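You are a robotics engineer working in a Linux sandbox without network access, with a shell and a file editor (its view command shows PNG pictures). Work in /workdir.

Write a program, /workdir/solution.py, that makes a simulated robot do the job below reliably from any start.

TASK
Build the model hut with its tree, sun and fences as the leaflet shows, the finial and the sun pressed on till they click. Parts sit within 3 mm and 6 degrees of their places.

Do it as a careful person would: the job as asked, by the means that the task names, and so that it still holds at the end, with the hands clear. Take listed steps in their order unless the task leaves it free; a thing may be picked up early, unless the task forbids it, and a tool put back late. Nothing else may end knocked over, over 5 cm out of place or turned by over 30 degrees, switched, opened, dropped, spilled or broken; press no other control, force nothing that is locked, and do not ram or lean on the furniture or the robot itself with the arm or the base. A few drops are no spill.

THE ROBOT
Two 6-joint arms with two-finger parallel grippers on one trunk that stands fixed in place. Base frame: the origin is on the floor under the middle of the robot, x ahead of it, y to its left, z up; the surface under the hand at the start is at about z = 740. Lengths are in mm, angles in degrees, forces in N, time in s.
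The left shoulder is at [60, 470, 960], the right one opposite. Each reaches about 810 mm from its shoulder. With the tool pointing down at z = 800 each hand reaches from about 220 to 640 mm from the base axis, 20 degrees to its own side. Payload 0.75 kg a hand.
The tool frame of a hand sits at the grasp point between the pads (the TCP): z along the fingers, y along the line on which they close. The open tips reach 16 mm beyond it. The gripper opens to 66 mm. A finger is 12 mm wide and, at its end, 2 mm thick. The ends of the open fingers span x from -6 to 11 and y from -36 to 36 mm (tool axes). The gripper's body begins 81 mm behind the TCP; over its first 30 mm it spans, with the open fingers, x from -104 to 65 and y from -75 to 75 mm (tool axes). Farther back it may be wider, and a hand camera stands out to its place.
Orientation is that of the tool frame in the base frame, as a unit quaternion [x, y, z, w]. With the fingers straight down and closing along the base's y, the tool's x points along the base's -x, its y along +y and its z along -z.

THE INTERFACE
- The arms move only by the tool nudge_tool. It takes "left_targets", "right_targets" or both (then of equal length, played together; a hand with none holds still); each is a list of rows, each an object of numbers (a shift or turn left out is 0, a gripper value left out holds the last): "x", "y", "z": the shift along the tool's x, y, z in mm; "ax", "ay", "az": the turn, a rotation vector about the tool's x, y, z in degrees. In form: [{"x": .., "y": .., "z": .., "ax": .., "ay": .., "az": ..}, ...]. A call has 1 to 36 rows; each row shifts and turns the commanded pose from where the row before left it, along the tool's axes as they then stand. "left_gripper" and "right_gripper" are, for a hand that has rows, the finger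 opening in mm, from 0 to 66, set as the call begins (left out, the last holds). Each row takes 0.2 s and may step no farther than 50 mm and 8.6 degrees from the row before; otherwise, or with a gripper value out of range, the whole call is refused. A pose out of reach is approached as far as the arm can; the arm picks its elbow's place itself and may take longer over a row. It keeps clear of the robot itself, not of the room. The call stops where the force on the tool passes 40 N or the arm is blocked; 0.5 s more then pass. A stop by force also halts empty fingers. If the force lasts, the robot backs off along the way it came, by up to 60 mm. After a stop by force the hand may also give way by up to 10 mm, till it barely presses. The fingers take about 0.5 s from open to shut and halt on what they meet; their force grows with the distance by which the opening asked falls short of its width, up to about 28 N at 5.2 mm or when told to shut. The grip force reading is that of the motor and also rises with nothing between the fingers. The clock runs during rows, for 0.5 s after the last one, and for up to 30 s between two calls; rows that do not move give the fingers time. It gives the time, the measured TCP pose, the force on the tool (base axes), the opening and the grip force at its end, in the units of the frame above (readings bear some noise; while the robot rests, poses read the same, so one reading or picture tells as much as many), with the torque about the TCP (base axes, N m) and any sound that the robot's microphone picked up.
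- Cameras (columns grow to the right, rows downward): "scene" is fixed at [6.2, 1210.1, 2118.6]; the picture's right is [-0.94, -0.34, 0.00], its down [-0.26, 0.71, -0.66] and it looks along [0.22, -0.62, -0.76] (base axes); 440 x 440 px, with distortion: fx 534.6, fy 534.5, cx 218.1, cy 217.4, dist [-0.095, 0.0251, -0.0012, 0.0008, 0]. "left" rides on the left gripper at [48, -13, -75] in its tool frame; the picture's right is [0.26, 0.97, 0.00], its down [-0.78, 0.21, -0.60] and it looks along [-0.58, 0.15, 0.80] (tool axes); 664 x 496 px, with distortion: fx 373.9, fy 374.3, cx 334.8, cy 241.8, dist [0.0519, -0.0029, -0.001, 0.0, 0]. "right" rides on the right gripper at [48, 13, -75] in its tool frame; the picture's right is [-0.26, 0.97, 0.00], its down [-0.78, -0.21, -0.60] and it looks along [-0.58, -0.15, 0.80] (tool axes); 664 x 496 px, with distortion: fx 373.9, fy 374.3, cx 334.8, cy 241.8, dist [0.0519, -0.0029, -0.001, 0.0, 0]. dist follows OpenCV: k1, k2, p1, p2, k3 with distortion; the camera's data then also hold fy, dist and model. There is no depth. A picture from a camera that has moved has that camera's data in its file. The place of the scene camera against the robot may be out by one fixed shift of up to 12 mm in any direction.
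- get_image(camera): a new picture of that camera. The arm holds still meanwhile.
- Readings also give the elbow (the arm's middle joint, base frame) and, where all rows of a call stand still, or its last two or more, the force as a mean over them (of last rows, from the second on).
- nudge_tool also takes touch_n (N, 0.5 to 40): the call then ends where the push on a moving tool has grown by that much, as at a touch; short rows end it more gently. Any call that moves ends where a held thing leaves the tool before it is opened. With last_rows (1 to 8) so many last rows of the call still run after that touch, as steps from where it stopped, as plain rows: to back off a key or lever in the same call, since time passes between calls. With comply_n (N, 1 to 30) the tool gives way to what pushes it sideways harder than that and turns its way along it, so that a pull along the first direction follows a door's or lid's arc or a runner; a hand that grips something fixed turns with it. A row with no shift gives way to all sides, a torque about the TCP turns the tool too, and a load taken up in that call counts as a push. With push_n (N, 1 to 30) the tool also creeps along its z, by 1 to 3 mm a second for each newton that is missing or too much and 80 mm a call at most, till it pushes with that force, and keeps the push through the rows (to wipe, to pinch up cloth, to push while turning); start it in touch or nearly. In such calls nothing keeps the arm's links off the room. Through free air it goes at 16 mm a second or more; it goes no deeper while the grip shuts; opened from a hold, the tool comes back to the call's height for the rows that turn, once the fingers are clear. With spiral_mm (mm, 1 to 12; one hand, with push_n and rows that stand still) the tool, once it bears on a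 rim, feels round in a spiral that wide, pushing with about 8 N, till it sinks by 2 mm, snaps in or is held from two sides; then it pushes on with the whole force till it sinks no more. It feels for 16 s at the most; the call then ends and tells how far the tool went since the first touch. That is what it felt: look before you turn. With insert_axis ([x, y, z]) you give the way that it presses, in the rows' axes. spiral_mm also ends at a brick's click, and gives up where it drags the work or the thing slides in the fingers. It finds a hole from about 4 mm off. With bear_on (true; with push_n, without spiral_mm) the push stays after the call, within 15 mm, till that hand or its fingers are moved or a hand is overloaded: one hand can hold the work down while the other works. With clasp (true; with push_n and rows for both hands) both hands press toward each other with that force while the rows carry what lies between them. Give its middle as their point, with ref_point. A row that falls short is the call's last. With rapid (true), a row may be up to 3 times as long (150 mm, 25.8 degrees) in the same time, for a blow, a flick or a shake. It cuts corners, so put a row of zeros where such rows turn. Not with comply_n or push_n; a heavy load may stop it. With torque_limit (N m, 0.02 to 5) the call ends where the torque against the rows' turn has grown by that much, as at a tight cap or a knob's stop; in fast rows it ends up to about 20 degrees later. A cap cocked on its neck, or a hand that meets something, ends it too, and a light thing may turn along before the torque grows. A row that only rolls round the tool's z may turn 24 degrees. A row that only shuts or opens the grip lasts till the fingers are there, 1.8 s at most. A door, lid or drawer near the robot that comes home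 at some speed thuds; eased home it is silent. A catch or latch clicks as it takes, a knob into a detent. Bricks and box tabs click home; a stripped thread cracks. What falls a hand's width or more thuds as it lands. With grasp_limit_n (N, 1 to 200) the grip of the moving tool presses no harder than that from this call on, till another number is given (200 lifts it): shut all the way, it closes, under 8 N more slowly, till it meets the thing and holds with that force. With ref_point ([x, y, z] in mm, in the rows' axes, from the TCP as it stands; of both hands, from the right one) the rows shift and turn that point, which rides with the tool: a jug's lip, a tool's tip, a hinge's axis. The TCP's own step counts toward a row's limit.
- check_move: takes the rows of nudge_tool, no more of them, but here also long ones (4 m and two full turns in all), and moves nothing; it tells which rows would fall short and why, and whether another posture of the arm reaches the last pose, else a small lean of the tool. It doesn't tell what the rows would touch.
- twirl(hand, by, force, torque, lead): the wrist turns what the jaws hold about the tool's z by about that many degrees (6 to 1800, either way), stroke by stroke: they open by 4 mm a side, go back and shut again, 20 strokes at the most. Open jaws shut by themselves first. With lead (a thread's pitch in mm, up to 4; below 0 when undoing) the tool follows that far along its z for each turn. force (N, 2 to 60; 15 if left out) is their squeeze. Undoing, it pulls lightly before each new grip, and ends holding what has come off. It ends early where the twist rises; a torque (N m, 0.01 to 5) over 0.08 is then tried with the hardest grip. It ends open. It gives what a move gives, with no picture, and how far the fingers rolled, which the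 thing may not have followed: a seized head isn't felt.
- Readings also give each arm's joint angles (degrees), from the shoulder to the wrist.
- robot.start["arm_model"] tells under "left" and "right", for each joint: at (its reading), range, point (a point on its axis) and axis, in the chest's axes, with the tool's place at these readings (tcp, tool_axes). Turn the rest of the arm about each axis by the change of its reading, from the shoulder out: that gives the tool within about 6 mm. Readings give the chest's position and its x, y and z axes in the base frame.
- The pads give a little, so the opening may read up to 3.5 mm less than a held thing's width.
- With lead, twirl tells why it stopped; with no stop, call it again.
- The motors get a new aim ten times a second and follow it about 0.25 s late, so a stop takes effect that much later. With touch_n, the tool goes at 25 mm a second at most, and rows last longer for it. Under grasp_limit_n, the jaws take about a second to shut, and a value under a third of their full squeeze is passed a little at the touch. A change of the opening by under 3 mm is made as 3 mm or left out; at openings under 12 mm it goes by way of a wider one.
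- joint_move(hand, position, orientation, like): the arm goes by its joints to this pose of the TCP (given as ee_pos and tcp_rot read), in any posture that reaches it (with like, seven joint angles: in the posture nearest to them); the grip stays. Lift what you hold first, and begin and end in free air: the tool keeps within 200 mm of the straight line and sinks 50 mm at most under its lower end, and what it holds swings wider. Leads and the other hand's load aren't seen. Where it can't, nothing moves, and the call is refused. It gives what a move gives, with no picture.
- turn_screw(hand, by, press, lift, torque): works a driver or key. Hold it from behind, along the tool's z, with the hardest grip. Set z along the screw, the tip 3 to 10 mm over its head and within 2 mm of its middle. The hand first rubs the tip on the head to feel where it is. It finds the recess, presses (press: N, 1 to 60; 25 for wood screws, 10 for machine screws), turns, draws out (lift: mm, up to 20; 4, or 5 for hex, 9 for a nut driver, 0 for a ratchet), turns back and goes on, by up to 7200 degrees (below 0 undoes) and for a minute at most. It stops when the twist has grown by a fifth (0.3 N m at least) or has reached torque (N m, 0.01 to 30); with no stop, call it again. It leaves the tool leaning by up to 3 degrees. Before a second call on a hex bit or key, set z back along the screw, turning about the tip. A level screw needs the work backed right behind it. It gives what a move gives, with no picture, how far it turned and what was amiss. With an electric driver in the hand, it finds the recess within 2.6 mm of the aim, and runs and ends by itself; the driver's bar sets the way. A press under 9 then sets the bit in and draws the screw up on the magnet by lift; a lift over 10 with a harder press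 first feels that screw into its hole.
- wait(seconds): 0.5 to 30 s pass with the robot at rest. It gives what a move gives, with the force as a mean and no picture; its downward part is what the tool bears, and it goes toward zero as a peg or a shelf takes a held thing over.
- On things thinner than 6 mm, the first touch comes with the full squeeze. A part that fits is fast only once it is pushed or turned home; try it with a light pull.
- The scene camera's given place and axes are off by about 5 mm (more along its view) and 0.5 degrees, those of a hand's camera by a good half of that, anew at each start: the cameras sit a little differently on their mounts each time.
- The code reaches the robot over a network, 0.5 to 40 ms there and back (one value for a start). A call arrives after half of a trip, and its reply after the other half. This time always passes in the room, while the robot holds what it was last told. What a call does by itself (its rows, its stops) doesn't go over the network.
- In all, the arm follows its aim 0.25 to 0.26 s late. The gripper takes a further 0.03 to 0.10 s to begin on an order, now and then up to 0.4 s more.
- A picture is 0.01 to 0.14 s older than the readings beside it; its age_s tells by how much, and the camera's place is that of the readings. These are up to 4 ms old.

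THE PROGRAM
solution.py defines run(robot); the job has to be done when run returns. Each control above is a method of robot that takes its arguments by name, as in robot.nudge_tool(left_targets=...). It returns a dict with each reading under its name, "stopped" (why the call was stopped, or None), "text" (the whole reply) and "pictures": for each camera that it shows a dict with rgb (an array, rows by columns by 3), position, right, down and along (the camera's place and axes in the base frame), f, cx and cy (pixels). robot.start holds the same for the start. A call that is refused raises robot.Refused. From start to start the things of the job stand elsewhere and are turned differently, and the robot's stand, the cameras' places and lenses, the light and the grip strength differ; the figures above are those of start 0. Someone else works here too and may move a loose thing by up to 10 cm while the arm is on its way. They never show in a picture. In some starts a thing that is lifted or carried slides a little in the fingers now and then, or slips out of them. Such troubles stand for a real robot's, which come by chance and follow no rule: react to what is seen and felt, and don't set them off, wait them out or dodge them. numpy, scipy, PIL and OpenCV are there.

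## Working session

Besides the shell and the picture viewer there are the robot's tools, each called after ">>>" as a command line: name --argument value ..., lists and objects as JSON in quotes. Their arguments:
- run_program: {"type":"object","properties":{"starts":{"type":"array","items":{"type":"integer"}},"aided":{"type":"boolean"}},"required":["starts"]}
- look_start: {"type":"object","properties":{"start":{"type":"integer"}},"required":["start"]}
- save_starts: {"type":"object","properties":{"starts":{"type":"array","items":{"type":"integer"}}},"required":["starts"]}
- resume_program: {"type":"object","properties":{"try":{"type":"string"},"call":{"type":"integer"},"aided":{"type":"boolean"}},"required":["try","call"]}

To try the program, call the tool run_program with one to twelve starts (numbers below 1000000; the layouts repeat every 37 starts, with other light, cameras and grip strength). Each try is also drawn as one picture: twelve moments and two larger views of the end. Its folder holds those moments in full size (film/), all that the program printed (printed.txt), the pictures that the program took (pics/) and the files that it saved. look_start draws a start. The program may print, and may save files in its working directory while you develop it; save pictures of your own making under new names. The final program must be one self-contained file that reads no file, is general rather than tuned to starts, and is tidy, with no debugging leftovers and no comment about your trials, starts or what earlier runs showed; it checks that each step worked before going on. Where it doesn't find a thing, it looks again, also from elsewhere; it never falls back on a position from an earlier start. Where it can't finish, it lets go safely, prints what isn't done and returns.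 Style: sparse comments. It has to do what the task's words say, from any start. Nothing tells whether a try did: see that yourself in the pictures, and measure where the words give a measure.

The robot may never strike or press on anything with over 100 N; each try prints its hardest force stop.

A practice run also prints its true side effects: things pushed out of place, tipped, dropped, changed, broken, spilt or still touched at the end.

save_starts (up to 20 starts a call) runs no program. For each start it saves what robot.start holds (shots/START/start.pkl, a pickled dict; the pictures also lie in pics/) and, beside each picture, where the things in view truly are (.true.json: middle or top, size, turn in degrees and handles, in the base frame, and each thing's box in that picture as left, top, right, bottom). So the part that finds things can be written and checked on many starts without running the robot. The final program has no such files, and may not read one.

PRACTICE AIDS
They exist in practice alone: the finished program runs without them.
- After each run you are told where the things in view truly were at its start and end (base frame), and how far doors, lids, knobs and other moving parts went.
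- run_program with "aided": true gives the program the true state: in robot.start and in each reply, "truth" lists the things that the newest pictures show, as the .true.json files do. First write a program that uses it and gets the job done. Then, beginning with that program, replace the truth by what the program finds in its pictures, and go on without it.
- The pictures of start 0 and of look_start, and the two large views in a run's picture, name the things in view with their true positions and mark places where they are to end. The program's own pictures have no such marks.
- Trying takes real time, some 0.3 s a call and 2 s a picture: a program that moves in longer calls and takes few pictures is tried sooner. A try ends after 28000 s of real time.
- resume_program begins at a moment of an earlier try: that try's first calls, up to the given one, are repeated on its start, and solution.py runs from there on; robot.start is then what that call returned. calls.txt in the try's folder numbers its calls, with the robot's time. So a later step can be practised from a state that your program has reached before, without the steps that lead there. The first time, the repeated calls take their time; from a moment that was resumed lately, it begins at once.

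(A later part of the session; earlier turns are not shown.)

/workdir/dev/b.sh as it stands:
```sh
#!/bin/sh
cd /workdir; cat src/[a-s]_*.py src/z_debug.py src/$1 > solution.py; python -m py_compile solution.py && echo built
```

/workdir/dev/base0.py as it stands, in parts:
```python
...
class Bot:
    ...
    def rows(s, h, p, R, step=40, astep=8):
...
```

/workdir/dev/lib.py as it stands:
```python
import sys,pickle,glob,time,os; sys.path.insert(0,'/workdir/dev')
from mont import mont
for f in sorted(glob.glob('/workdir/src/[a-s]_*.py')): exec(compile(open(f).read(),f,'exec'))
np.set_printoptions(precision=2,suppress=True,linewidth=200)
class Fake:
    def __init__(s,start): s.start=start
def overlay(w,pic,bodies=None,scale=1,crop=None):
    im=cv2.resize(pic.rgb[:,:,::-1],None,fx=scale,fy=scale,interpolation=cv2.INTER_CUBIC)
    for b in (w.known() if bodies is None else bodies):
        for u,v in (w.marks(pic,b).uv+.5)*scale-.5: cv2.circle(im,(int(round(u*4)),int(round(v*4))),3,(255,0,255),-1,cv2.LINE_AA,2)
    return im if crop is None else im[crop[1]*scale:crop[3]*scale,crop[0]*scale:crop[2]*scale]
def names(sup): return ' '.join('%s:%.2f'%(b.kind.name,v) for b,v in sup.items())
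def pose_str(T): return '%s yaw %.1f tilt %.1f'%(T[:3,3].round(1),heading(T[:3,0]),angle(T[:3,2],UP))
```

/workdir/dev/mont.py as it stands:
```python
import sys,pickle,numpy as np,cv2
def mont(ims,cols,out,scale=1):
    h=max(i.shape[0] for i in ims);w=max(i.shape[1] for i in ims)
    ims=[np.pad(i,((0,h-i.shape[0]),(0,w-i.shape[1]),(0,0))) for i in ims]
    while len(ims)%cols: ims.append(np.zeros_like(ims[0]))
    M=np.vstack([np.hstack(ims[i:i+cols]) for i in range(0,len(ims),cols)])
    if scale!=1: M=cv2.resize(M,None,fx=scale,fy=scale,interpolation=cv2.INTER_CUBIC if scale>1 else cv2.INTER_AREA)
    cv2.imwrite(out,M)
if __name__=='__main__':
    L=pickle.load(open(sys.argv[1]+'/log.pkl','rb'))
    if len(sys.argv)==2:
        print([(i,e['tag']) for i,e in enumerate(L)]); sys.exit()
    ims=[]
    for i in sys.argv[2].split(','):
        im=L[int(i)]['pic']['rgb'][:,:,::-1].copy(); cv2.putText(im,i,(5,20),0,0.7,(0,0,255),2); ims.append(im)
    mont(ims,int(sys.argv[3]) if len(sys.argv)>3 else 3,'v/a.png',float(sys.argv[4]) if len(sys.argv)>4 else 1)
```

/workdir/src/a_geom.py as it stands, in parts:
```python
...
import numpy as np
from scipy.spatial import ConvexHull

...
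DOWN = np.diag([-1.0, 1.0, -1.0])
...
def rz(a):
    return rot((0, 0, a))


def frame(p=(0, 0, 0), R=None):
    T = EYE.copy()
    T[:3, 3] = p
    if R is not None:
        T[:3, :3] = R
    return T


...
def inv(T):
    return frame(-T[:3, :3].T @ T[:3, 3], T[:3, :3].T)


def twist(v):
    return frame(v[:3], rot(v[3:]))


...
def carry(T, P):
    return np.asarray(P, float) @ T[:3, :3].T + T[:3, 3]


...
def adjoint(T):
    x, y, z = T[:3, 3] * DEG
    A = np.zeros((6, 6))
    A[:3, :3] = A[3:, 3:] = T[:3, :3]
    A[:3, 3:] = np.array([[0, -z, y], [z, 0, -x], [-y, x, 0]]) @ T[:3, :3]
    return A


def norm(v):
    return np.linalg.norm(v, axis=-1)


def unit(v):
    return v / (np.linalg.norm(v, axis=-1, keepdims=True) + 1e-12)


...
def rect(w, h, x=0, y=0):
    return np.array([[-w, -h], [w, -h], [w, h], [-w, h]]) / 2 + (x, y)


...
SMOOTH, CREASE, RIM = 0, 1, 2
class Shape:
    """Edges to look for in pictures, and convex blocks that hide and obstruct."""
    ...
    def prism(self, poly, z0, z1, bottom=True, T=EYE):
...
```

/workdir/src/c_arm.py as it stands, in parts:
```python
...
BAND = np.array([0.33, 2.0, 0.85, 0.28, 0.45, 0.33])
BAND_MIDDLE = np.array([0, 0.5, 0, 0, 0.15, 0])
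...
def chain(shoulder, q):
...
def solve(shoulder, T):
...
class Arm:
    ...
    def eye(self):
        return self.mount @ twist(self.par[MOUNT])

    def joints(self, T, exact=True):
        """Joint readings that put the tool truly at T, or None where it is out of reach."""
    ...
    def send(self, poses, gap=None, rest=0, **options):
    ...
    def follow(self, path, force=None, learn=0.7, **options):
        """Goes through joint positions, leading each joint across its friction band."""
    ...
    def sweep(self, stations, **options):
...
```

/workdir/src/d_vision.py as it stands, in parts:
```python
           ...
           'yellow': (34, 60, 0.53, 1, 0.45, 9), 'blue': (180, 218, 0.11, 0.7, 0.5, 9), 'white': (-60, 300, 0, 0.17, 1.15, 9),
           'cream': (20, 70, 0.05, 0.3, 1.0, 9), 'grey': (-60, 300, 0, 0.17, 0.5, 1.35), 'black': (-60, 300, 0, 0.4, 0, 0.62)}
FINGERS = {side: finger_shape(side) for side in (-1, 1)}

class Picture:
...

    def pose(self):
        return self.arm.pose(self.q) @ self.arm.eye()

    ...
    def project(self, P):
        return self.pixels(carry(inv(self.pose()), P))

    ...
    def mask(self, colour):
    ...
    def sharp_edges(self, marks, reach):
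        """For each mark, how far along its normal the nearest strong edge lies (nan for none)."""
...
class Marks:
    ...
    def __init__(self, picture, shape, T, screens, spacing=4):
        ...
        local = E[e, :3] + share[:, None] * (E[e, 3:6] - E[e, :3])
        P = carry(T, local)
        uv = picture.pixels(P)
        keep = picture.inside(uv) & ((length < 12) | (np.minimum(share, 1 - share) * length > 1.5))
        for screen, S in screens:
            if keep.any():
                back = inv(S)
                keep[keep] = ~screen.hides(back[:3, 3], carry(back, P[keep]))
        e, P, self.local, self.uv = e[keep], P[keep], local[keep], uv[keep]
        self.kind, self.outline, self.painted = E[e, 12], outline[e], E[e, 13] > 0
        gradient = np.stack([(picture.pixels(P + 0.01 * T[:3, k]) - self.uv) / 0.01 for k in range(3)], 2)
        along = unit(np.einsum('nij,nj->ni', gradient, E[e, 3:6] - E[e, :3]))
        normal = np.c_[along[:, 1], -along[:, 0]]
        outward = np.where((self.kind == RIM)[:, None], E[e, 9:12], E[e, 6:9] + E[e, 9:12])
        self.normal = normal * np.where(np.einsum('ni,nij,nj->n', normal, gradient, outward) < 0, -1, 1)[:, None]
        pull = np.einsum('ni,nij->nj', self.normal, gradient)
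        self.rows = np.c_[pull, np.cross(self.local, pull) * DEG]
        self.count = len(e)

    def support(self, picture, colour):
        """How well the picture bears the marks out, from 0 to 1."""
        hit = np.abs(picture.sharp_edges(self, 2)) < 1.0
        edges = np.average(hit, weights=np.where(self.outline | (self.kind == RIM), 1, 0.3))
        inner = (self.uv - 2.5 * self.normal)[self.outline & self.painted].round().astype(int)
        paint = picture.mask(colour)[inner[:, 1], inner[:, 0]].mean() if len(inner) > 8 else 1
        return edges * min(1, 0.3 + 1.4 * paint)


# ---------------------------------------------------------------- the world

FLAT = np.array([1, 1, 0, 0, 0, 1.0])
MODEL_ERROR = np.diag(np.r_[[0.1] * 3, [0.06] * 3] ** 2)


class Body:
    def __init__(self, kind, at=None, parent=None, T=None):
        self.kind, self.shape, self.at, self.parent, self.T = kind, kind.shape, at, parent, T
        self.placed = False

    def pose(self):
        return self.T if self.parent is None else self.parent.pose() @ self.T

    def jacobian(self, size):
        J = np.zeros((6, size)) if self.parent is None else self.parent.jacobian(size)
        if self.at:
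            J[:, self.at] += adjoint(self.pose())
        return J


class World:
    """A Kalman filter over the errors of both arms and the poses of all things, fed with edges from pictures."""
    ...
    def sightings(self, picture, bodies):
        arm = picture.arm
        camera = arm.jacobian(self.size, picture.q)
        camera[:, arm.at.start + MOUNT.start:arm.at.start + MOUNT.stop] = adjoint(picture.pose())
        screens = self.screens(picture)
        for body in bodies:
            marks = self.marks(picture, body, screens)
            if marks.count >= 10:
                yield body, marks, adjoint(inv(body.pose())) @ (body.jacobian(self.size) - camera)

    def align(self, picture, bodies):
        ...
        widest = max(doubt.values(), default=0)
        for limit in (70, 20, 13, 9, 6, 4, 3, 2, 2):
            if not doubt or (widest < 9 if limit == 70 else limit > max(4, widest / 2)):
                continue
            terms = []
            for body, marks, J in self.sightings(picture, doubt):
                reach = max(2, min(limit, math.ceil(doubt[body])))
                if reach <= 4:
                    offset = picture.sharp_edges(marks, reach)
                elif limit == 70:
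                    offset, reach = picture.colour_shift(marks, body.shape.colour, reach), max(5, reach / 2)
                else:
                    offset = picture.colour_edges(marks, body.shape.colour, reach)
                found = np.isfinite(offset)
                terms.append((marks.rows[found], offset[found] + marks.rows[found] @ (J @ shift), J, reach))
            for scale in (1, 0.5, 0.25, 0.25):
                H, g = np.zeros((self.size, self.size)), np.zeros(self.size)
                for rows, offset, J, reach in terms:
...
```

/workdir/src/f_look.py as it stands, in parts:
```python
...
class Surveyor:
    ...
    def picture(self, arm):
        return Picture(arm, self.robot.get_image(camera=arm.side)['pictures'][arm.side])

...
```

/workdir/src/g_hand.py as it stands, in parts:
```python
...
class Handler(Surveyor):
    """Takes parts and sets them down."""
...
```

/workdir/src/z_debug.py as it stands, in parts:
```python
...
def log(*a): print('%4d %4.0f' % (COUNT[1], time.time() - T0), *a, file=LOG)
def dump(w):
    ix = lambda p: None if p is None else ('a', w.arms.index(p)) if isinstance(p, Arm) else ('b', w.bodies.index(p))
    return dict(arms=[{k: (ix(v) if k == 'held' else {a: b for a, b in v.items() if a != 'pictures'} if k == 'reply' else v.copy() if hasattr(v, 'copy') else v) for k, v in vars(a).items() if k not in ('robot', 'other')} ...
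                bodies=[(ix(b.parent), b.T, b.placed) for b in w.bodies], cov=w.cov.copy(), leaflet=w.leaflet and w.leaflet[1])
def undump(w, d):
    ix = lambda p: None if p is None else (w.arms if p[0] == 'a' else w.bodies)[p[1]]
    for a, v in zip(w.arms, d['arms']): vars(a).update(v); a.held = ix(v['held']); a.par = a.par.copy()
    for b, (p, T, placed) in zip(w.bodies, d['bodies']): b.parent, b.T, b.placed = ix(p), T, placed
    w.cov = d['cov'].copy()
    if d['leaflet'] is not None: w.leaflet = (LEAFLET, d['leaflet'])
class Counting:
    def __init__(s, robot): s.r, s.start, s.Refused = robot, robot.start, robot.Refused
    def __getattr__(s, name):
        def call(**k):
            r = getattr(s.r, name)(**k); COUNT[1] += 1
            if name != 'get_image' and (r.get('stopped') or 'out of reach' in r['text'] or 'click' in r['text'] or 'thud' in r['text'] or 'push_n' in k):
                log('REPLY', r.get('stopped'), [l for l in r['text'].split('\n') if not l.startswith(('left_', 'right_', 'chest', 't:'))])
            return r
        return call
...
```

```bash
cd /workdir && cat runs/008_start0/log.txt | cut -c1-330; wc -l solution.py
```

```text
  24   30 CHECKPOINT survey call 24
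  24   31 plan 0.13212299346923828 1.337463764628542 [ 2.5  0.  57. ] [0. 0. 0.] 36 36
  27   34 pic 12 left lawn:1.00 tray:1.00 post:0.75
  34   39 pic 13 left lawn:1.00 tray:1.00 post:0.86
  34   39 take 0.8572844400396432 19.2 [ 1.18 -0.04  0.05 -0.08 -0.35 -0.18]
  36   41 pic 14 left lawn:1.00 tray:0.96 post:0.57
  36   41 [-1.62  0.58 22.49  0.06  0.01  0.95] [ 1.15  0.04  0.64 -0.02 -0.64  0.69] [0.17 0.16 0.18 0.1  0.11 0.14]
  39   44 pic 15 left lawn:1.00 tray:1.00 post:0.41
  39   44 [-0.09  0.28  2.94  0.26  0.06 -0.09] [ 1.15  0.04  0.65 -0.02 -0.64  0.69] [0.16 0.14 0.16 0.1  0.1  0.14]
  39   44 CHECKPOINT post0 call 39
  41   45 plain [-0.01  1.02  1.25  0.17 -0.19 -0.18] [ 0.51  0.21 -1.3  -0.17 -0.1   0.07]
  42   46 pic 16 left lawn:1.00 tray:1.00 post:0.68
  42   46   seen [ 0.08  0.17 -1.53 -0.51  0.77 -0.92] [ 0.85 -0.37  0.33 -0.41  0.21 -0.29]
  47   61 REPLY None ["left joints allow a turn about the tool's z of: [210.0, -130.0]", 'the left tool went since the first touch: [0.2, 0.4, -3.0]']
  47   61 spiral [ 1.91 -2.21  2.14 -0.15 -0.27  0.21] [ 3.69 -2.9  -3.06 -0.66 -0.91 -0.43]
  48   62 pic 17 left lawn:0.96 tray:1.00 post:0.49
  48   62   seen [ 3.69 -3.12 -3.12 -0.64 -0.91 -0.45] [ 0.85 -0.37  0.33 -0.41  0.21 -0.29]
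  55   68 corner [0.54 0.27] [ 0.94 -2.02  4.2  -4.59  4.15  0.21] [-0.53 -0.71 -1.75 -4.47  4.47  0.12] [ 1.37  0.84 -2.09 -4.36  4.47  0.12] [ 2.01  3.51 -2.    0.7  -0.69 -0.14]
  56   69 pic 18 left lawn:0.97 tray:0.96 post:0.39
  56   69   seen [ 2.13  3.23 -1.92  0.72 -0.69 -0.09] [ 0.85 -0.37  0.33 -0.41  0.21 -0.29]
  63   75 corner [-0.32  0.35] [-0.43 -0.16  2.44 -4.46  4.25  0.15] [-1.39 -1.29 -0.82 -4.57  4.57 -0.07] [ 1.47  1.01 -1.96 -4.57  4.55 -0.07] [ 0.74  2.8  -3.45  0.95 -0.66  0.02]
  64   76 pic 19 left lawn:1.00 tray:0.96 post:0.56
  64   76   seen [-1.17  3.07 -0.02  1.06  0.61  0.78] [-0.99 -0.23  3.71 -0.33  1.48  0.45]
  69   79 plain [-0.6   0.47  0.47  0.08 -0.04  0.46] [-0.73  0.3  -0.31 -0.02  0.05 -0.11]
  70   80 pic 20 left lawn:0.98 tray:1.00 post:0.52
  70   80   seen [-0.7   0.23 -0.45 -0.01  0.07 -0.17] [-0.99 -0.23  3.71 -0.33  1.48  0.45]
  71   94 REPLY None ["left joints allow a turn about the tool's z of: [210.0, -130.0]", 'the left tool went since the first touch: [-0.3, 0.5, -0.8]']
  72   95 home [  1.05  -0.7  -12.57  -0.09   0.14  -0.11]
  75   98 pic 21 left lawn:0.98 tray:1.00 post:0.26
  75   98 rest [0. 0. 0. 0. 0. 0.]
  75   98 CHECKPOINT placed0 call 75
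  75   98 plan 0.13514041900634766 1.323150587216004 [ 2.5  0.  57. ] [0. 0. 0.] 36 36
  77  100 pic 22 left tray:1.00 post:0.64
  84  105 pic 23 left tray:1.00 post:0.86
  84  105 take 0.8642400393507131 19.2 [ 0.52 -0.19  0.62 -0.3  -0.39 -0.09]
  86  109 pic 24 left lawn:1.00 tray:1.00 post:0.55
  86  109 [-1.88  0.11 17.7  -0.29  0.9   0.77] [ 0.27 -0.11  0.01 -0.14  0.08  0.11] [0.16 0.17 0.19 0.1  0.09 0.15]
  89  111 pic 25 left lawn:0.99 tray:1.00 post:0.66
  89  111 [ 0.02 -0.76  1.02 -0.37 -0.22  0.03] [ 0.2  -0.19  0.18 -0.19  0.04  0.11] [0.13 0.14 0.15 0.08 0.07 0.12]
  89  111 CHECKPOINT post1 call 89
  91  113 plain [-0.94  0.32  1.19 -0.14  0.03  0.03] [-0.67  0.39 -1.29  0.57  0.15  0.07]
  92  114 pic 26 left lawn:0.94 tray:1.00 post:0.63
  92  114   seen [-0.47  0.16 -1.15  0.21  0.13  0.  ] [ 0.3  -0.57  0.33 -0.54  0.    0.07]
  97  136 REPLY None ["left joints allow a turn about the tool's z of: [110.0, -230.0]", 'the left tool went since the first touch: [-0.2, -0.1, -2.3]']
  97  136 spiral [-1.    0.    0.96  0.14  0.04 -0.  ] [ 1.5   4.78 -3.27  2.9  -1.49  0.22]
  98  138 pic 27 left lawn:0.99 tray:1.00 post:0.50
  98  138   seen [ 1.5   4.77 -3.3   2.9  -1.47  0.21] [ 0.3  -0.57  0.32 -0.54  0.    0.07]
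 105  145 corner [-0.29  0.36] [-2.39 -2.79  3.55 -4.71  4.59 -0.33] [-1.55 -2.06 -0.96 -4.65  4.67  0.09] [ 1.44  1.84 -1.43 -4.56  4.43  0.15] [ 1.88  1.9  -3.37  0.77 -0.95  0.12]
 106  146 pic 28 left lawn:0.99 tray:1.00 post:0.50
 106  146   seen [ 1.66  2.01 -3.1   0.78 -0.95  0.15] [ 0.3  -0.57  0.33 -0.54  0.    0.07]
 113  156 corner [ 0.02 -0.18] [-2.54 -1.37  2.24 -4.27  4.2  -0.36] [-1.1  -1.66 -1.76 -4.71  4.41  0.12] [ 0.54  0.45 -2.15 -4.88  4.56  0.1 ] [ 2.17  0.91 -3.63  0.84 -0.71 -0.01]
 114  157 pic 29 left lawn:0.99 tray:1.00 post:0.63
 114  157   seen [ 0.6   0.98 -1.79  1.24  1.48 -0.69] [-1.32 -0.31  2.21 -0.12  2.17 -0.63]
 119  164 plain [ 0.33  0.97  3.39  0.39 -0.17 -0.07] [ 0.7   2.29 -0.92  0.4  -0.16 -0.05]
 120  165 pic 30 left lawn:0.99 tray:1.00 post:0.51
 120  165   seen [ 0.63  2.41 -1.14  0.39 -0.14 -0.08] [-1.32 -0.31  2.21 -0.12  2.17 -0.63]
 121  187 REPLY None ["left joints allow a turn about the tool's z of: [110.0, -230.0]", 'the left tool went since the first touch: [0.3, 0.0, -1.9]']
 122  189 home [ 1.51  4.73 -2.95  1.08 -0.41 -0.52]
 125  194 pic 31 left lawn:0.93 tray:1.00 post:0.04
 125  194 rest [0. 0. 0. 0. 0. 0.]
 125  194 CHECKPOINT placed1 call 125
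 125  194 plan 0.09113955497741699 1.392856274134487 [-0.  -2.5 57. ] [ 0.  0. 90.] 36 36
1300 solution.py
```

```bash
cd /workdir && cat >> dev/lib.py <<'E'
_z=open('/workdir/src/z_debug.py').read()
exec(_z[_z.index('def dump'):_z.index('class Counting')])
def load(run,n,fit=True):
    d=pickle.load(open(f'/workdir/runs/{run}/dbg/{n:03d}.pkl','rb'))
    st={**d['state']['arms'][0]['reply'],'pictures':{'left':d['data'],'right':d['data']}}
    w=World(Fake(st)); undump(w,d['state']); w.cov=w.cov.astype(float); arm=w.arms[d['side']=='right']; p=Picture(arm,d['data'])
    f=f'/workdir/runs/{run}/dbg/{n:03d}.fit'
    if fit and os.path.exists(f):
        F=pickle.load(open(f,'rb'))
        for b,T in zip(w.bodies,F): b.parent,b.T=None,T
        p.pose=lambda: F[-2]
    return w,p
E
cat > dev/v.py <<'E'
# usage: v.py run n[:u,v],... half scale cols [raw]
from lib import *
run,items=sys.argv[1],sys.argv[2].split('/'); half=int(sys.argv[3]); sc=float(sys.argv[4]); cols=int(sys.argv[5]); mode=sys.argv[6] if len(sys.argv)>6 else 'fit'
ims=[]
for it in items:
    n,*c=it.split(':'); w,p=load(run,int(n),mode!='prior'); u,v=map(int,c[0].split(',')) if c else (332,300)
    for m in (('raw','fit') if mode=='both' else (mode,)):
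        im=overlay(w,p,[] if m=='raw' else None,sc)
        if half: im=im[max(0,int((v-half)*sc)):int((v+half)*sc),max(0,int((u-half)*sc)):int((u+half)*sc)]
        im=im.copy(); cv2.putText(im,n,(4,18),0,.6,(0,0,255),2); ims.append(im)
mont(ims,cols,'v/a.png')
E
python dev/v.py 008_start0 12/13/14/15/16/21 0 1 3 raw
```

```text
(no output)
```

View /workdir/v/a.png

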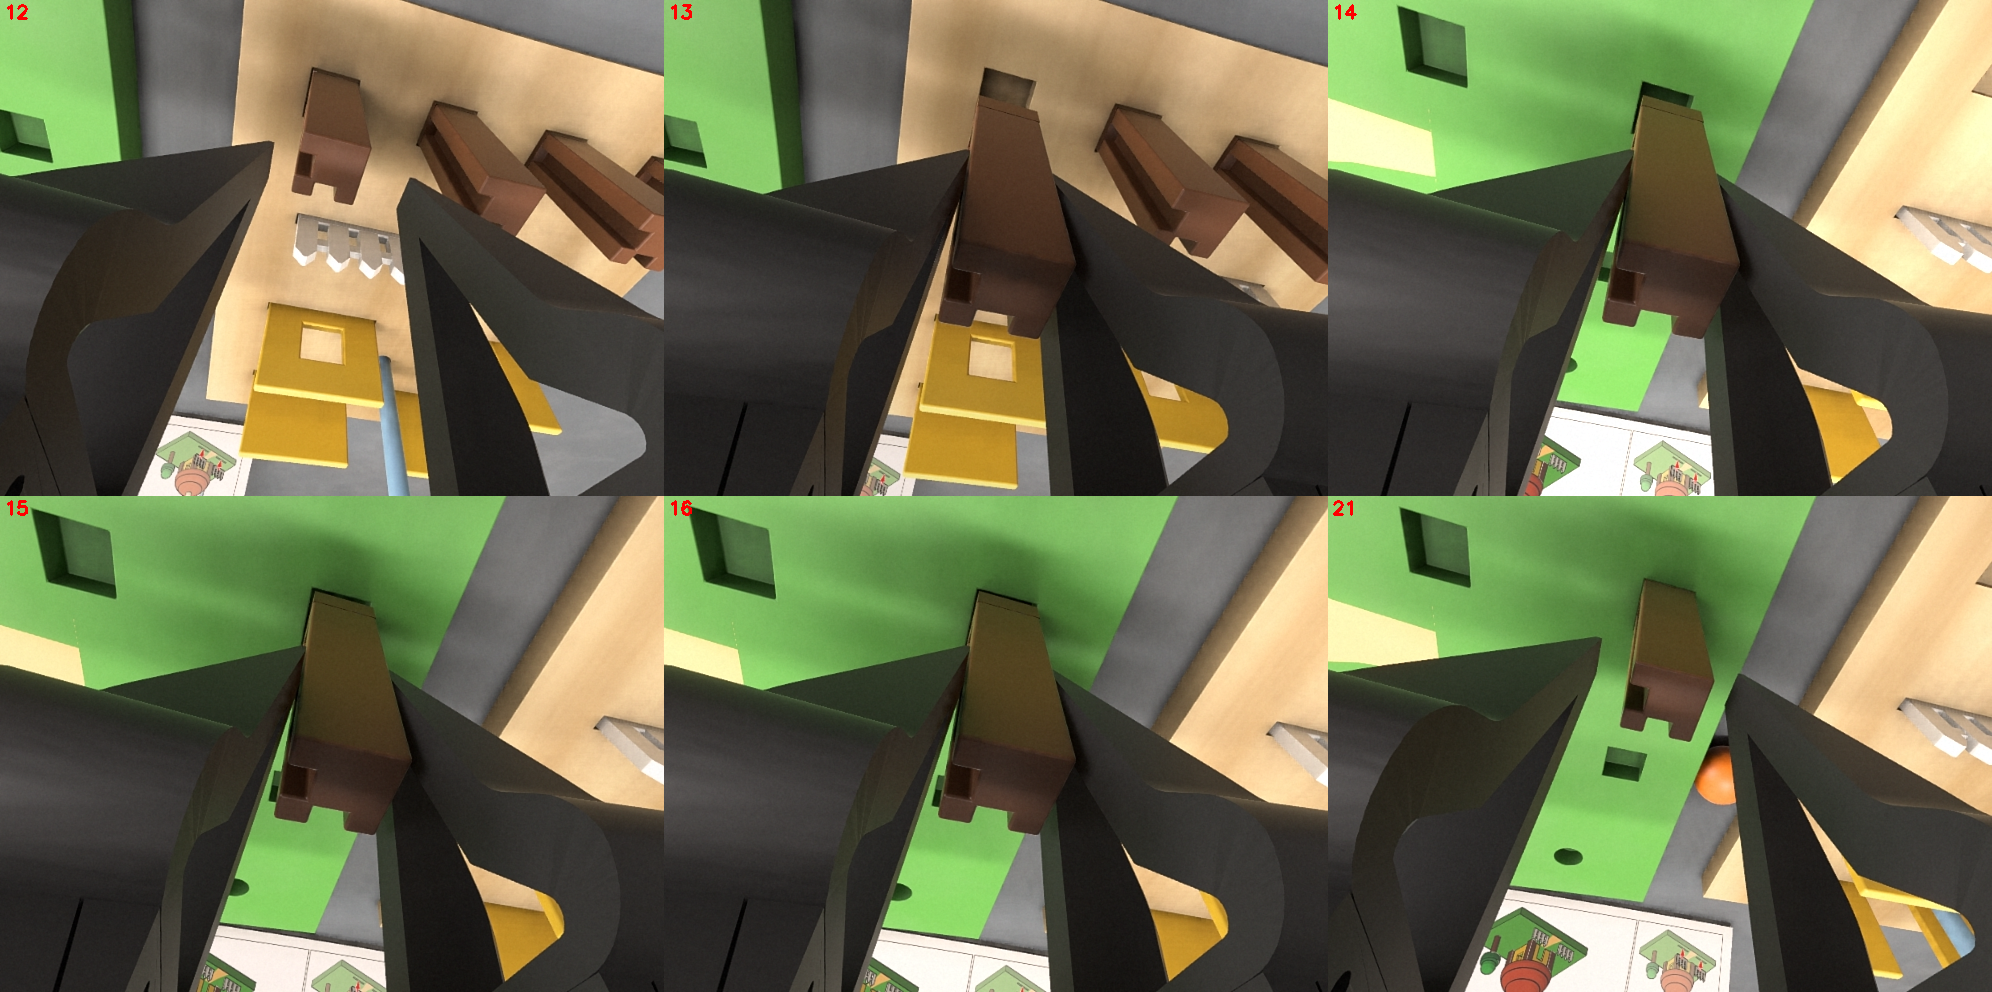

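```bash
cd /workdir && python dev/v.py 008_start0 13:345,200/15:345,200/16:345,200 135 2.4 3 both && python - <<'E'
import cv2,numpy as np
a=cv2.imread('/workdir/v/a.png'); h=a.shape[0]//2; w=a.shape[1]//3
t=[a[i*h:(i+1)*h,j*w+130:(j+1)*w-130] for i in range(2) for j in range(3)]
cv2.imwrite('/workdir/v/a.png',np.clip(np.hstack([t[0],t[1],t[2],t[3],t[5]])*1.5,0,255))
E
```

```text
[ WARN:0@0.118] global loadsave.cpp:1063 imwrite_ Unsupported depth image for selected encoder is fallbacked to CV_8U.
```

View /workdir/v/a.png

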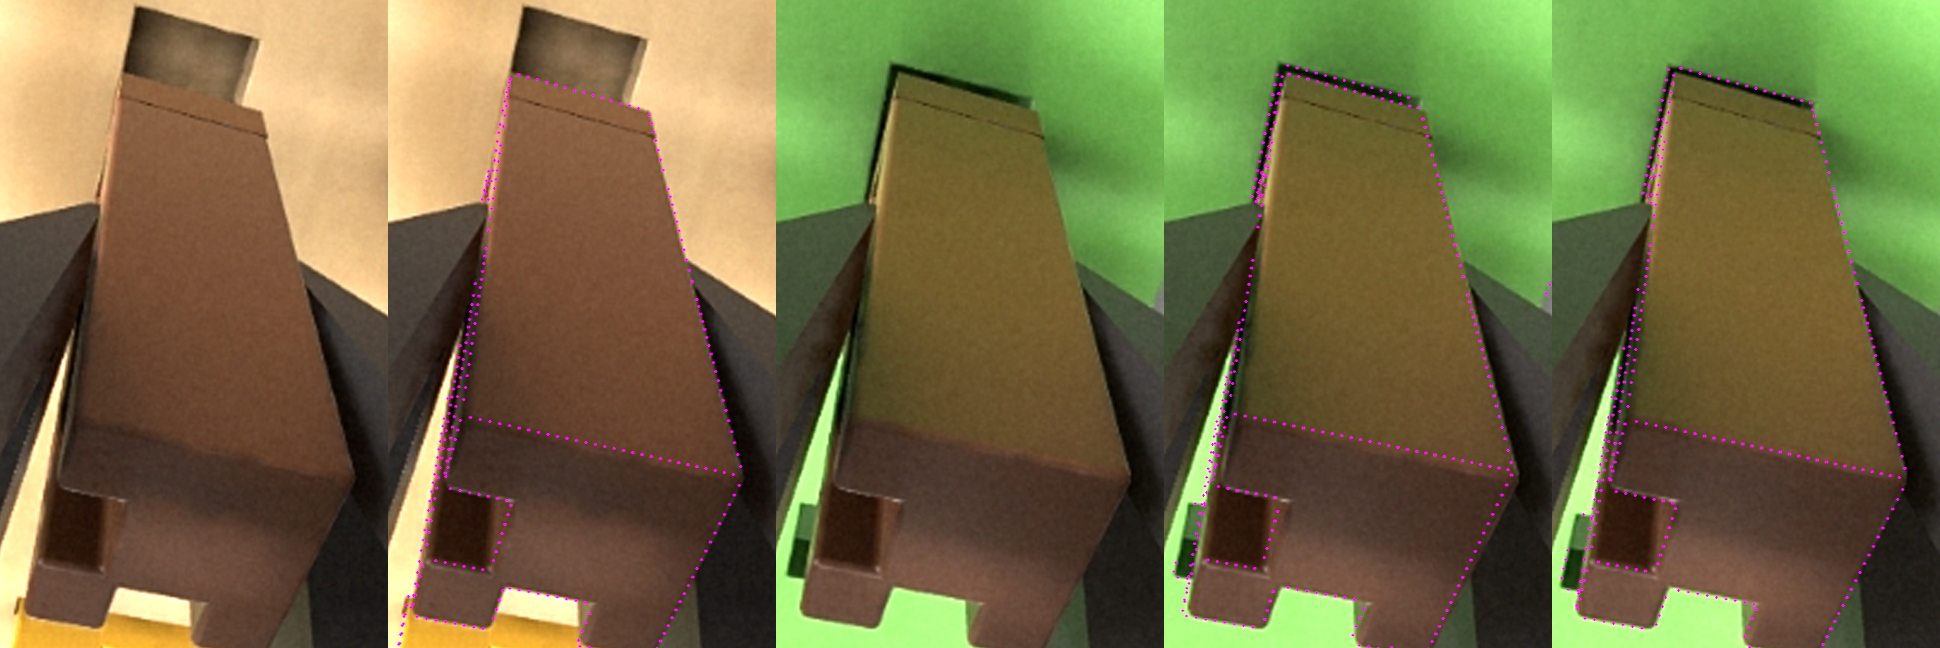

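```bash
cd /workdir && python dev/v.py 008_start0 17:345,190/18:345,190/19:345,190/20:345,190/26:345,190/27:345,190/28:345,190/29:345,190/30:345,190/31:345,190 150 1.25 5 raw; python - <<'E'
import sys; sys.path.insert(0,'/workdir/dev')
from lib import *
for n in range(14,32):
    w,p=load('008_start0',n); r=w.arms[0].reply; print(n,r['left_force'],r['left_finger_gap'],r['left_grasp_force'])
E
```

```text
14 [-7.4, 6.7, 0.6] 19.2 27.7
15 [7.7, -6.4, -3.3] 19.2 28.4
16 [-6.1, 3.1, 5.0] 19.2 27.8
17 [-7.3, 3.6, 6.1] 19.2 27.6
18 [8.0, -4.8, -3.4] 19.2 27.8
19 [6.7, -4.9, -1.6] 19.2 28.0
20 [-5.7, 3.5, 4.7] 19.2 28.1
21 [-1.2, 0.6, -4.5] 36.2 0.0
22 [7.3, -1.7, -1.3] 36.2 0.0
23 [-1.0, -0.1, -6.2] 19.2 28.5
24 [-10.0, 6.1, -0.6] 19.2 28.2
25 [9.1, -5.4, -2.9] 19.2 27.7
26 [2.7, -0.9, 2.1] 19.2 27.8
27 [7.7, -5.5, 9.0] 19.2 27.5
28 [9.9, -6.9, -1.7] 19.2 28.6
29 [9.6, -5.8, -1.6] 19.2 27.8
30 [-10.0, 5.8, 2.4] 19.2 28.0
31 [1.6, -0.2, -4.5] 36.2 0.1
```

View /workdir/v/a.png

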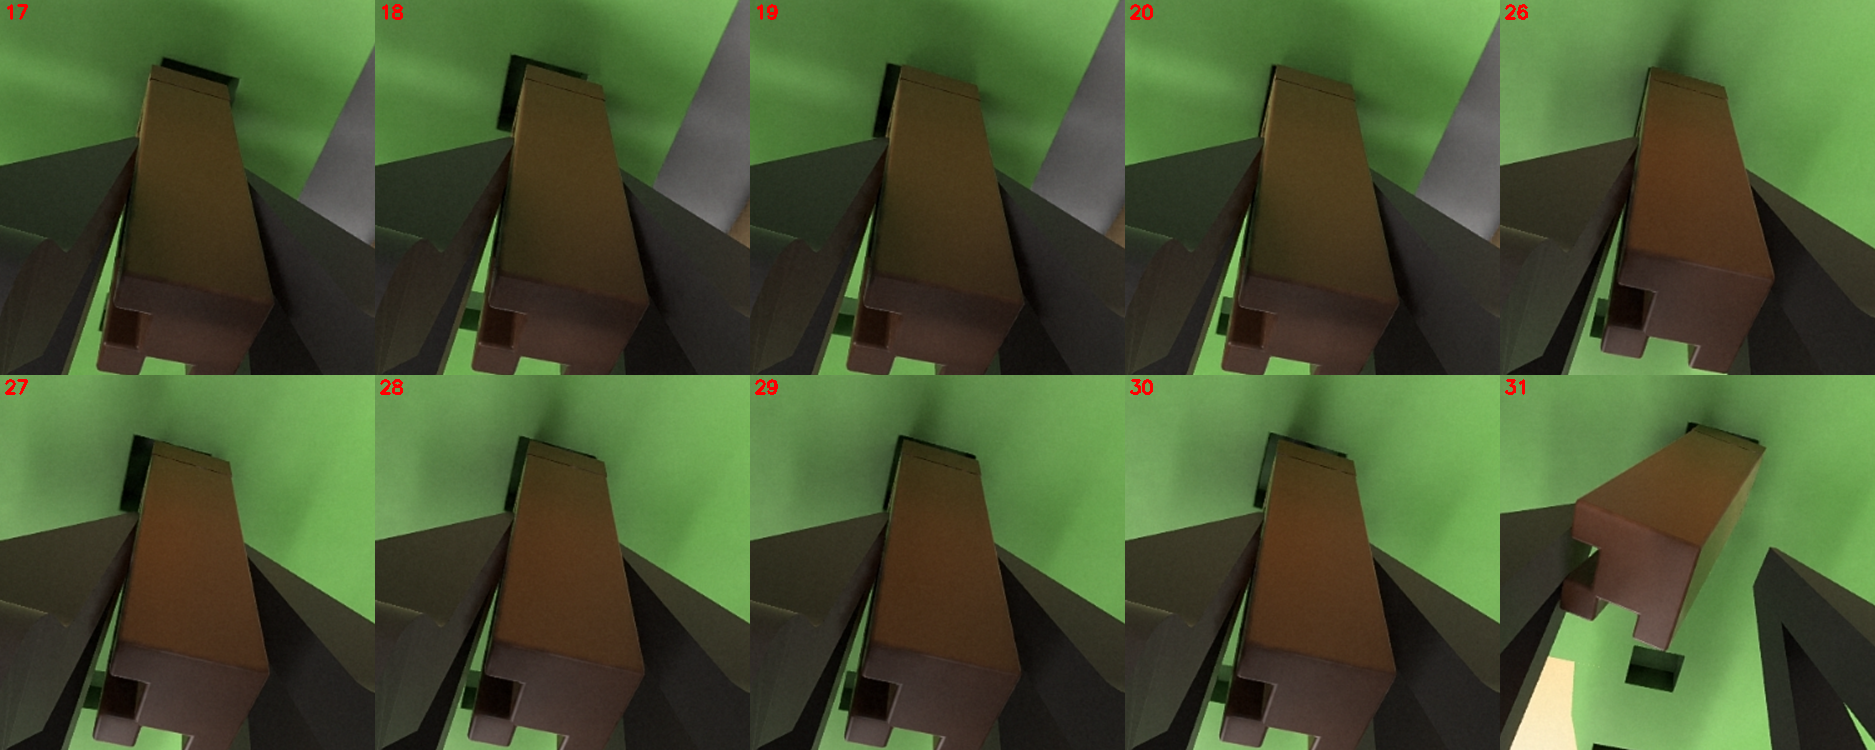

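```bash
cd /workdir && cat > src/t_micro.py <<'E'
def run(robot):
    h = Handler(Counting(robot)); a = h.arms[0]; out = {}
    T = frame((430, 330, 950), rz(-20) @ DOWN); q0 = a.joints(T)
    for j, step in ((0, 0.025), (4, 0.05), (2, 0.03)):
        for mode in ('plain', 'shoulder', 'roll'):
            back = q0.copy(); back[j] -= 3
            a.sweep([back], learn=0); a.follow([q0 - (q0 - back) * s for s in (0.6, 0.3, 0.1, 0)], learn=0, rest=1)
            aim = a.q - BAND_MIDDLE; aim[j] = q0[j] - BAND_MIDDLE[j] + BAND[j] / 2
            rec = []; p0 = a.reading[:3, 3]
            d = chain(a.shoulder, a.q + np.eye(6)[j] * step)[6][:3, 3] - p0
            for k in range(14):
                aim[j] += step
                tog = {'plain': np.zeros(6), 'shoulder': np.eye(6)[1] * 0.4, 'roll': np.eye(6)[5] * 3}[mode]
                a.send([chain(a.shoulder, aim + tog)[6], chain(a.shoulder, aim)[6]], rest=1)
                rec.append(a.reading[:3, 3] - p0)
            rec = np.array(rec); along = rec @ unit(d)
            log(j, mode, 'step %.2f' % norm(d), along.round(1), 'off %.1f' % norm(rec - along[:, None] * unit(d)).max())
E
dev/b.sh t_micro.py
```

```text
built
```

>>> run_program --starts '[0]'

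```text
start 0: the program ran to its end; ended at 165 s after 144 calls; force stops 0; side effects: none; picture: runs/009_start0/film.png
truly, at the start (base frame, mm): model lawn middle [465.0, 174.0, 753.0], turned 0.0 degrees; grooved corner post middle [354.0, 531.0, 789.0], turned -90.0 degrees; grooved corner post middle [354.0, 475.0, 789.0], turned -90.0 degrees; grooved corner post middle [354.0, 419.0, 789.0], turned -90.0 degrees; grooved corner post middle [353.0, 363.0, 789.0], turned -90.0 degrees; door wall middle [492.0, 501.0, 783.0], turned -90.0 degrees; window wall middle [491.0, 391.0, 783.0], turned -90.0 degrees; plain wall middle [567.0, 500.0, 783.0], turned -90.0 degrees; plain wall middle [566.0, 390.0, 783.0], turned -90.0 degrees; picket fence middle [420.0, 502.0, 770.0], turned -90.0 degrees; picket fence middle [419.0, 392.0, 770.0], turned -90.0 degrees; large roof tier middle [532.0, -151.0, 772.0], turned -93.0 degrees; medium roof tier middle [379.0, -135.0, 776.0], turned -93.0 degrees; small roof tier middle [339.0, -323.0, 773.0], turned -145.0 degrees; tree trunk middle [443.0, -292.0, 801.0], turned -93.0 degrees; large tree crown middle [501.0, -284.0, 769.0], turned -93.0 degrees
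truly, at the end (base frame, mm): model lawn middle [465.0, 174.0, 753.0], turned 0.0 degrees; grooved corner post middle [354.0, 531.0, 789.0], turned -90.0 degrees; grooved corner post middle [354.0, 475.0, 789.0], turned -90.0 degrees; grooved corner post middle [354.0, 419.0, 789.0], turned -90.0 degrees; grooved corner post middle [353.0, 363.0, 789.0], turned -90.0 degrees; door wall middle [492.0, 501.0, 783.0], turned -90.0 degrees; window wall middle [491.0, 391.0, 783.0], turned -90.0 degrees; plain wall middle [567.0, 500.0, 783.0], turned -90.0 degrees; plain wall middle [566.0, 390.0, 783.0], turned -90.0 degrees; picket fence middle [420.0, 502.0, 770.0], turned -90.0 degrees; picket fence middle [419.0, 392.0, 770.0], turned -90.0 degrees; large roof tier middle [532.0, -151.0, 772.0], turned -93.0 degrees; medium roof tier middle [379.0, -135.0, 776.0], turned -93.0 degrees; small roof tier middle [339.0, -323.0, 773.0], turned -145.0 degrees; tree trunk middle [443.0, -292.0, 801.0], turned -93.0 degrees; large tree crown middle [501.0, -284.0, 769.0], turned -93.0 degrees
```

```bash
cd /workdir && cat runs/009_start0/log.txt
```

```text
  16   13 0 plain step 0.17 [0.5 0.6 0.6 0.7 0.8 0.8 1.  1.8 1.9 2.5 2.6 2.7 2.8 2.8] off 1.3
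  32   27 0 shoulder step 0.17 [0.4 0.5 0.5 0.4 0.4 0.5 0.9 1.3 1.8 2.1 2.2 2.2 2.3 2.3] off 1.6
  48   40 0 roll step 0.17 [0.6 1.3 1.8 1.9 1.9 2.1 2.4 2.9 2.9 3.  3.  3.1 3.4 4.1] off 1.2
  64   53 4 plain step 0.17 [1.  0.9 0.9 0.8 0.8 0.9 0.9 1.2 1.3 1.4 1.5 2.5 2.6 2.7] off 1.1
  80   67 4 shoulder step 0.17 [2.1 1.9 1.8 1.8 1.8 1.8 2.7 2.6 2.6 2.5 3.2 3.  3.  3.7] off 0.8
  96   80 4 roll step 0.17 [1.7 1.8 1.9 2.  2.  2.1 2.2 3.2 4.  3.9 3.8 3.8 3.9 3.9] off 1.1
 112   94 2 plain step 0.21 [0.7 0.9 1.  1.1 1.5 1.6 1.8 1.9 2.  2.1 2.4 2.5 2.5 2.6] off 0.4
 128  106 2 shoulder step 0.21 [1.5 1.7 1.7 1.7 2.2 2.3 2.2 2.7 2.8 2.5 3.3 3.  2.9 3.1] off 0.8
 144  120 2 roll step 0.21 [0.4 0.7 1.5 1.6 2.  2.3 2.5 3.9 3.9 3.9 4.5 4.6 4.8 4.8] off 1.3
```

```bash
cd /workdir && python - <<'E'
p='src/d_vision.py'; s=open(p).read()
s=s.replace("""        e, P, self.local, self.uv = e[keep], P[keep], local[keep], uv[keep]
""","""        e, P, self.local, self.uv = e[keep], P[keep], local[keep], uv[keep]
        self.edge, self.share, self.scale = e, share[keep], picture.focal[0] / P[:, 2]
""")
s=s.replace("""        self.count = len(e)

    def support(self, picture, colour):
        \"\"\"How well the picture bears the marks out, from 0 to 1.\"\"\"
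        hit = np.abs(picture.sharp_edges(self, 2)) < 1.0
        edges = np.average(hit, weights=np.where(self.outline | (self.kind == RIM), 1, 0.3))
        inner = (self.uv - 2.5 * self.normal)[self.outline & self.painted].round().astype(int)
        paint = picture.mask(colour)[inner[:, 1], inner[:, 0]].mean() if len(inner) > 8 else 1
        return edges * min(1, 0.3 + 1.4 * paint)
""","""        self.count = len(e)
        self.alone = np.ones(len(e), bool)

    def support(self, picture, colour):
        \"\"\"How well the picture bears the marks out, from 0 to 1.\"\"\"
        hit = np.abs(picture.sharp_edges(self, 3)) < np.maximum(1, 0.35 * self.scale)
        inner, outer = ((self.uv + k * self.normal).round().astype(int).T[::-1] for k in (-2.5, 2.5))
        weight = np.where(self.outline | (self.kind == RIM), 1, 0.3) * np.where(self.alone, 1, 0.2)
        weight = weight * np.where(picture.mask('black')[tuple(outer)] & self.outline, 0.4, 1)
        paint = picture.mask(TINTED.get(colour, colour))[tuple(inner)][self.outline & self.painted]
        return np.average(hit, weights=weight) * (min(1, 0.3 + 1.4 * paint.mean()) if len(paint) > 8 else 1)


def single_out(all_marks):
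    \"\"\"Flags the marks that have another edge so near that the two could be mixed up.\"\"\"
    uv, normal, outline = (np.concatenate([getattr(m, name) for m in all_marks]) for name in ('uv', 'normal', 'outline'))
    owner = np.concatenate([np.full(m.count, k) for k, m in enumerate(all_marks)])
    pairs = cKDTree(uv).query_pairs(3.6, output_type='ndarray')
    i, j = np.r_[pairs, pairs[:, ::-1]].T
    beside = np.abs(((uv[j] - uv[i]) * normal[i]).sum(1)) > 0.9
    alone = np.ones(len(uv), bool)
    alone[i[(owner[i] != owner[j]) | (beside & (outline[j] | ~outline[i]))]] = False
    for k, marks in enumerate(all_marks):
        marks.alone = alone[owner == k]
""")
s=s.replace("""        for body in bodies:
            marks = self.marks(picture, body, screens)
            if marks.count >= 10:
                yield body, marks, adjoint(inv(body.pose())) @ (body.jacobian(self.size) - camera)
""","""        found = [(body, self.marks(picture, body, screens)) for body in bodies]
        found = [(body, marks) for body, marks in found if marks.count >= 10]
        if found:
            single_out([marks for _, marks in found])
        return [(body, marks, adjoint(inv(body.pose())) @ (body.jacobian(self.size) - camera)) for body, marks in found]
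""")
s=s.replace("""                    offset = picture.sharp_edges(marks, reach)
""","""                    offset = np.where(marks.alone, picture.sharp_edges(marks, reach), np.nan)
""")
s=s.replace("""'black': (-60, 300, 0, 0.4, 0, 0.62)}
""","""'black': (-60, 300, 0, 0.4, 0, 0.62),
           'olive': (0, 68, 0.25, 0.9, 0.15, 1.3)}
# The lawn's glow shifts the colour of what stands on it.
TINTED = {'brown': 'olive'}
""")
s=s.replace("def pose(self):\n        return self.arm.pose(self.q) @ self.arm.eye()","def pose(self):\n        return self.arm.pose(self.q) @ self.arm.eye()")
open(p,'w').write(s)
p='src/a_geom.py'; s=open(p).read()
s=s.replace("import ConvexHull","import ConvexHull, cKDTree")
open(p,'w').write(s)
E
cat > dev/fit.py <<'E'
"""shape-parameter fit: every observation has its own free pose (weak prior)"""
from lib import *
def fit(make,par,sig,obs,iters=8,pose_sig=(2,2,2,2,2,2),verbose=True):
    """obs: list of (w,p,body)"""
    keys=list(par); x=np.array([par[k] for k in keys],float); x0=x.copy(); sig=np.array([sig.get(k,1.) for k in keys]); D=[np.zeros(6) for _ in obs]; T0=[b.pose() for w,p,b in obs]
    for it in range(iters):
        sh=make(**dict(zip(keys,x))); dE=[(make(**dict(zip(keys,x+1e-3*np.eye(len(x))[k]))).edges[:,:6]-sh.edges[:,:6])/1e-3 for k in range(len(x))]
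        n=len(x)+6*len(obs); H=np.zeros((n,n)); g=np.zeros(n); H[:len(x),:len(x)]=np.diag(1/sig**2); g[:len(x)]=(x0-x)/sig**2; res=[]
        reach=5 if it<2 else 3
        for k,(w,p,b) in enumerate(obs):
            b.shape=sh; b.parent=None; b.T=T0[k]@twist(D[k]); m=w.marks(p,b); single_out([m]); o=p.sharp_edges(m,reach); f=np.isfinite(o)&m.alone
            A=np.zeros((m.count,n)); at=slice(len(x)+6*k,len(x)+6*k+6); A[:,at]=m.rows
            for j,d in enumerate(dE): A[:,j]=((d[m.edge,:3]*(1-m.share[:,None])+d[m.edge,3:]*m.share[:,None])*m.rows[:,:3]).sum(1)
            A,o=A[f],o[f]; wt=1/(1+(o/(2 if it<3 else .7))**2)/.7**2
            H+=A.T@(A*wt[:,None]); g+=A.T@(wt*o); S=np.diag(1/np.square(pose_sig)); H[at,at]+=S; g[at]-=S@D[k]; res.append(np.median(np.abs(o)) if len(o) else -1)
        s=np.linalg.solve(H,g); x+=s[:len(x)]
        for k in range(len(obs)): D[k]=D[k]+s[len(x)+6*k:len(x)+6*k+6]
    sd=np.sqrt(np.diag(np.linalg.inv(H)))
    if verbose: print(' '.join('%s=%.2f(%.2f)'%(k,v,e) for k,v,e in zip(keys,x,sd))); print('res',np.array(res))
    return dict(zip(keys,x)),D
def show(obs,sc=2,half=None,cols=4):
    ims=[]
    for w,p,b in obs:
        uv=p.project(carry(b.pose(),b.shape.points)); lo=np.clip(uv.min(0)-12,0,p.size).astype(int); hi=np.clip(uv.max(0)+12,0,p.size).astype(int)
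        k=sc if sc<20 else sc/max(hi-lo); im=overlay(w,p,[b],k); ims.append(im[int(lo[1]*k):int(hi[1]*k),int(lo[0]*k):int(hi[0]*k)])
    mont(ims,cols,'v/a.png')
E
cat > dev/f1.py <<'E'
from fit import *
def make(h=10,g=3.6,d=5,L=82,e=10):
    o=[(-h,-h),(-g,-h),(-g,-d),(g,-d),(g,-h),(h,-h),(h,-g),(d,-g),(d,g),(h,g),(h,h),(-h,h)]
    return Shape('brown').prism(np.array(o),12,L,bottom=False).prism(rect(2*e,2*e),0,12)
obs=[]
for n,k in ((12,0),(13,0),(14,0),(22,1),(23,1),(24,1),(12,1),(12,2),(13,1),(13,2),(23,2),(23,3)):
    w,p=load('008_start0',n); obs.append((w,p,w.parts[k]))
par,D=fit(make,dict(h=9.9,g=3.6,d=5,L=82,e=9.9),dict(h=1,L=.01),obs); print(np.array(D))
show(obs[:8],400)
E
python dev/f1.py
```

```text
h=9.98(0.03) g=3.66(0.02) d=4.82(0.03) L=82.00(0.01) e=10.33(0.05)
res [0.26 0.28 0.31 0.25 0.31 0.28 0.27 0.25 0.33 0.29 0.25 0.29]
[[-1.18 -0.15 -0.79 -0.19  1.03 -0.63]
 [ 0.26 -0.06  0.15 -0.08 -0.2  -0.09]
 [ 0.46  0.22 -0.36 -0.11  0.09 -0.9 ]
 [-1.09 -0.26 -1.42 -0.36  1.11  0.16]
 [ 0.3   0.15  0.15  0.11 -0.23  0.11]
 [ 0.11 -0.56  0.75 -0.1  -0.6  -0.  ]
 [-0.87 -0.93 -1.91 -2.08  1.48  0.14]
 [-0.83 -1.96 -0.22 -1.93  0.76 -1.08]
 [-0.84 -1.14 -1.71 -2.15  1.38  0.02]
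 [-0.53 -1.47 -1.55 -2.05  0.73 -0.76]
 [ 0.93  1.17 -1.19  0.27 -0.3   0.09]
 [-0.61 -1.55 -1.91 -2.15  0.83 -0.76]]
```

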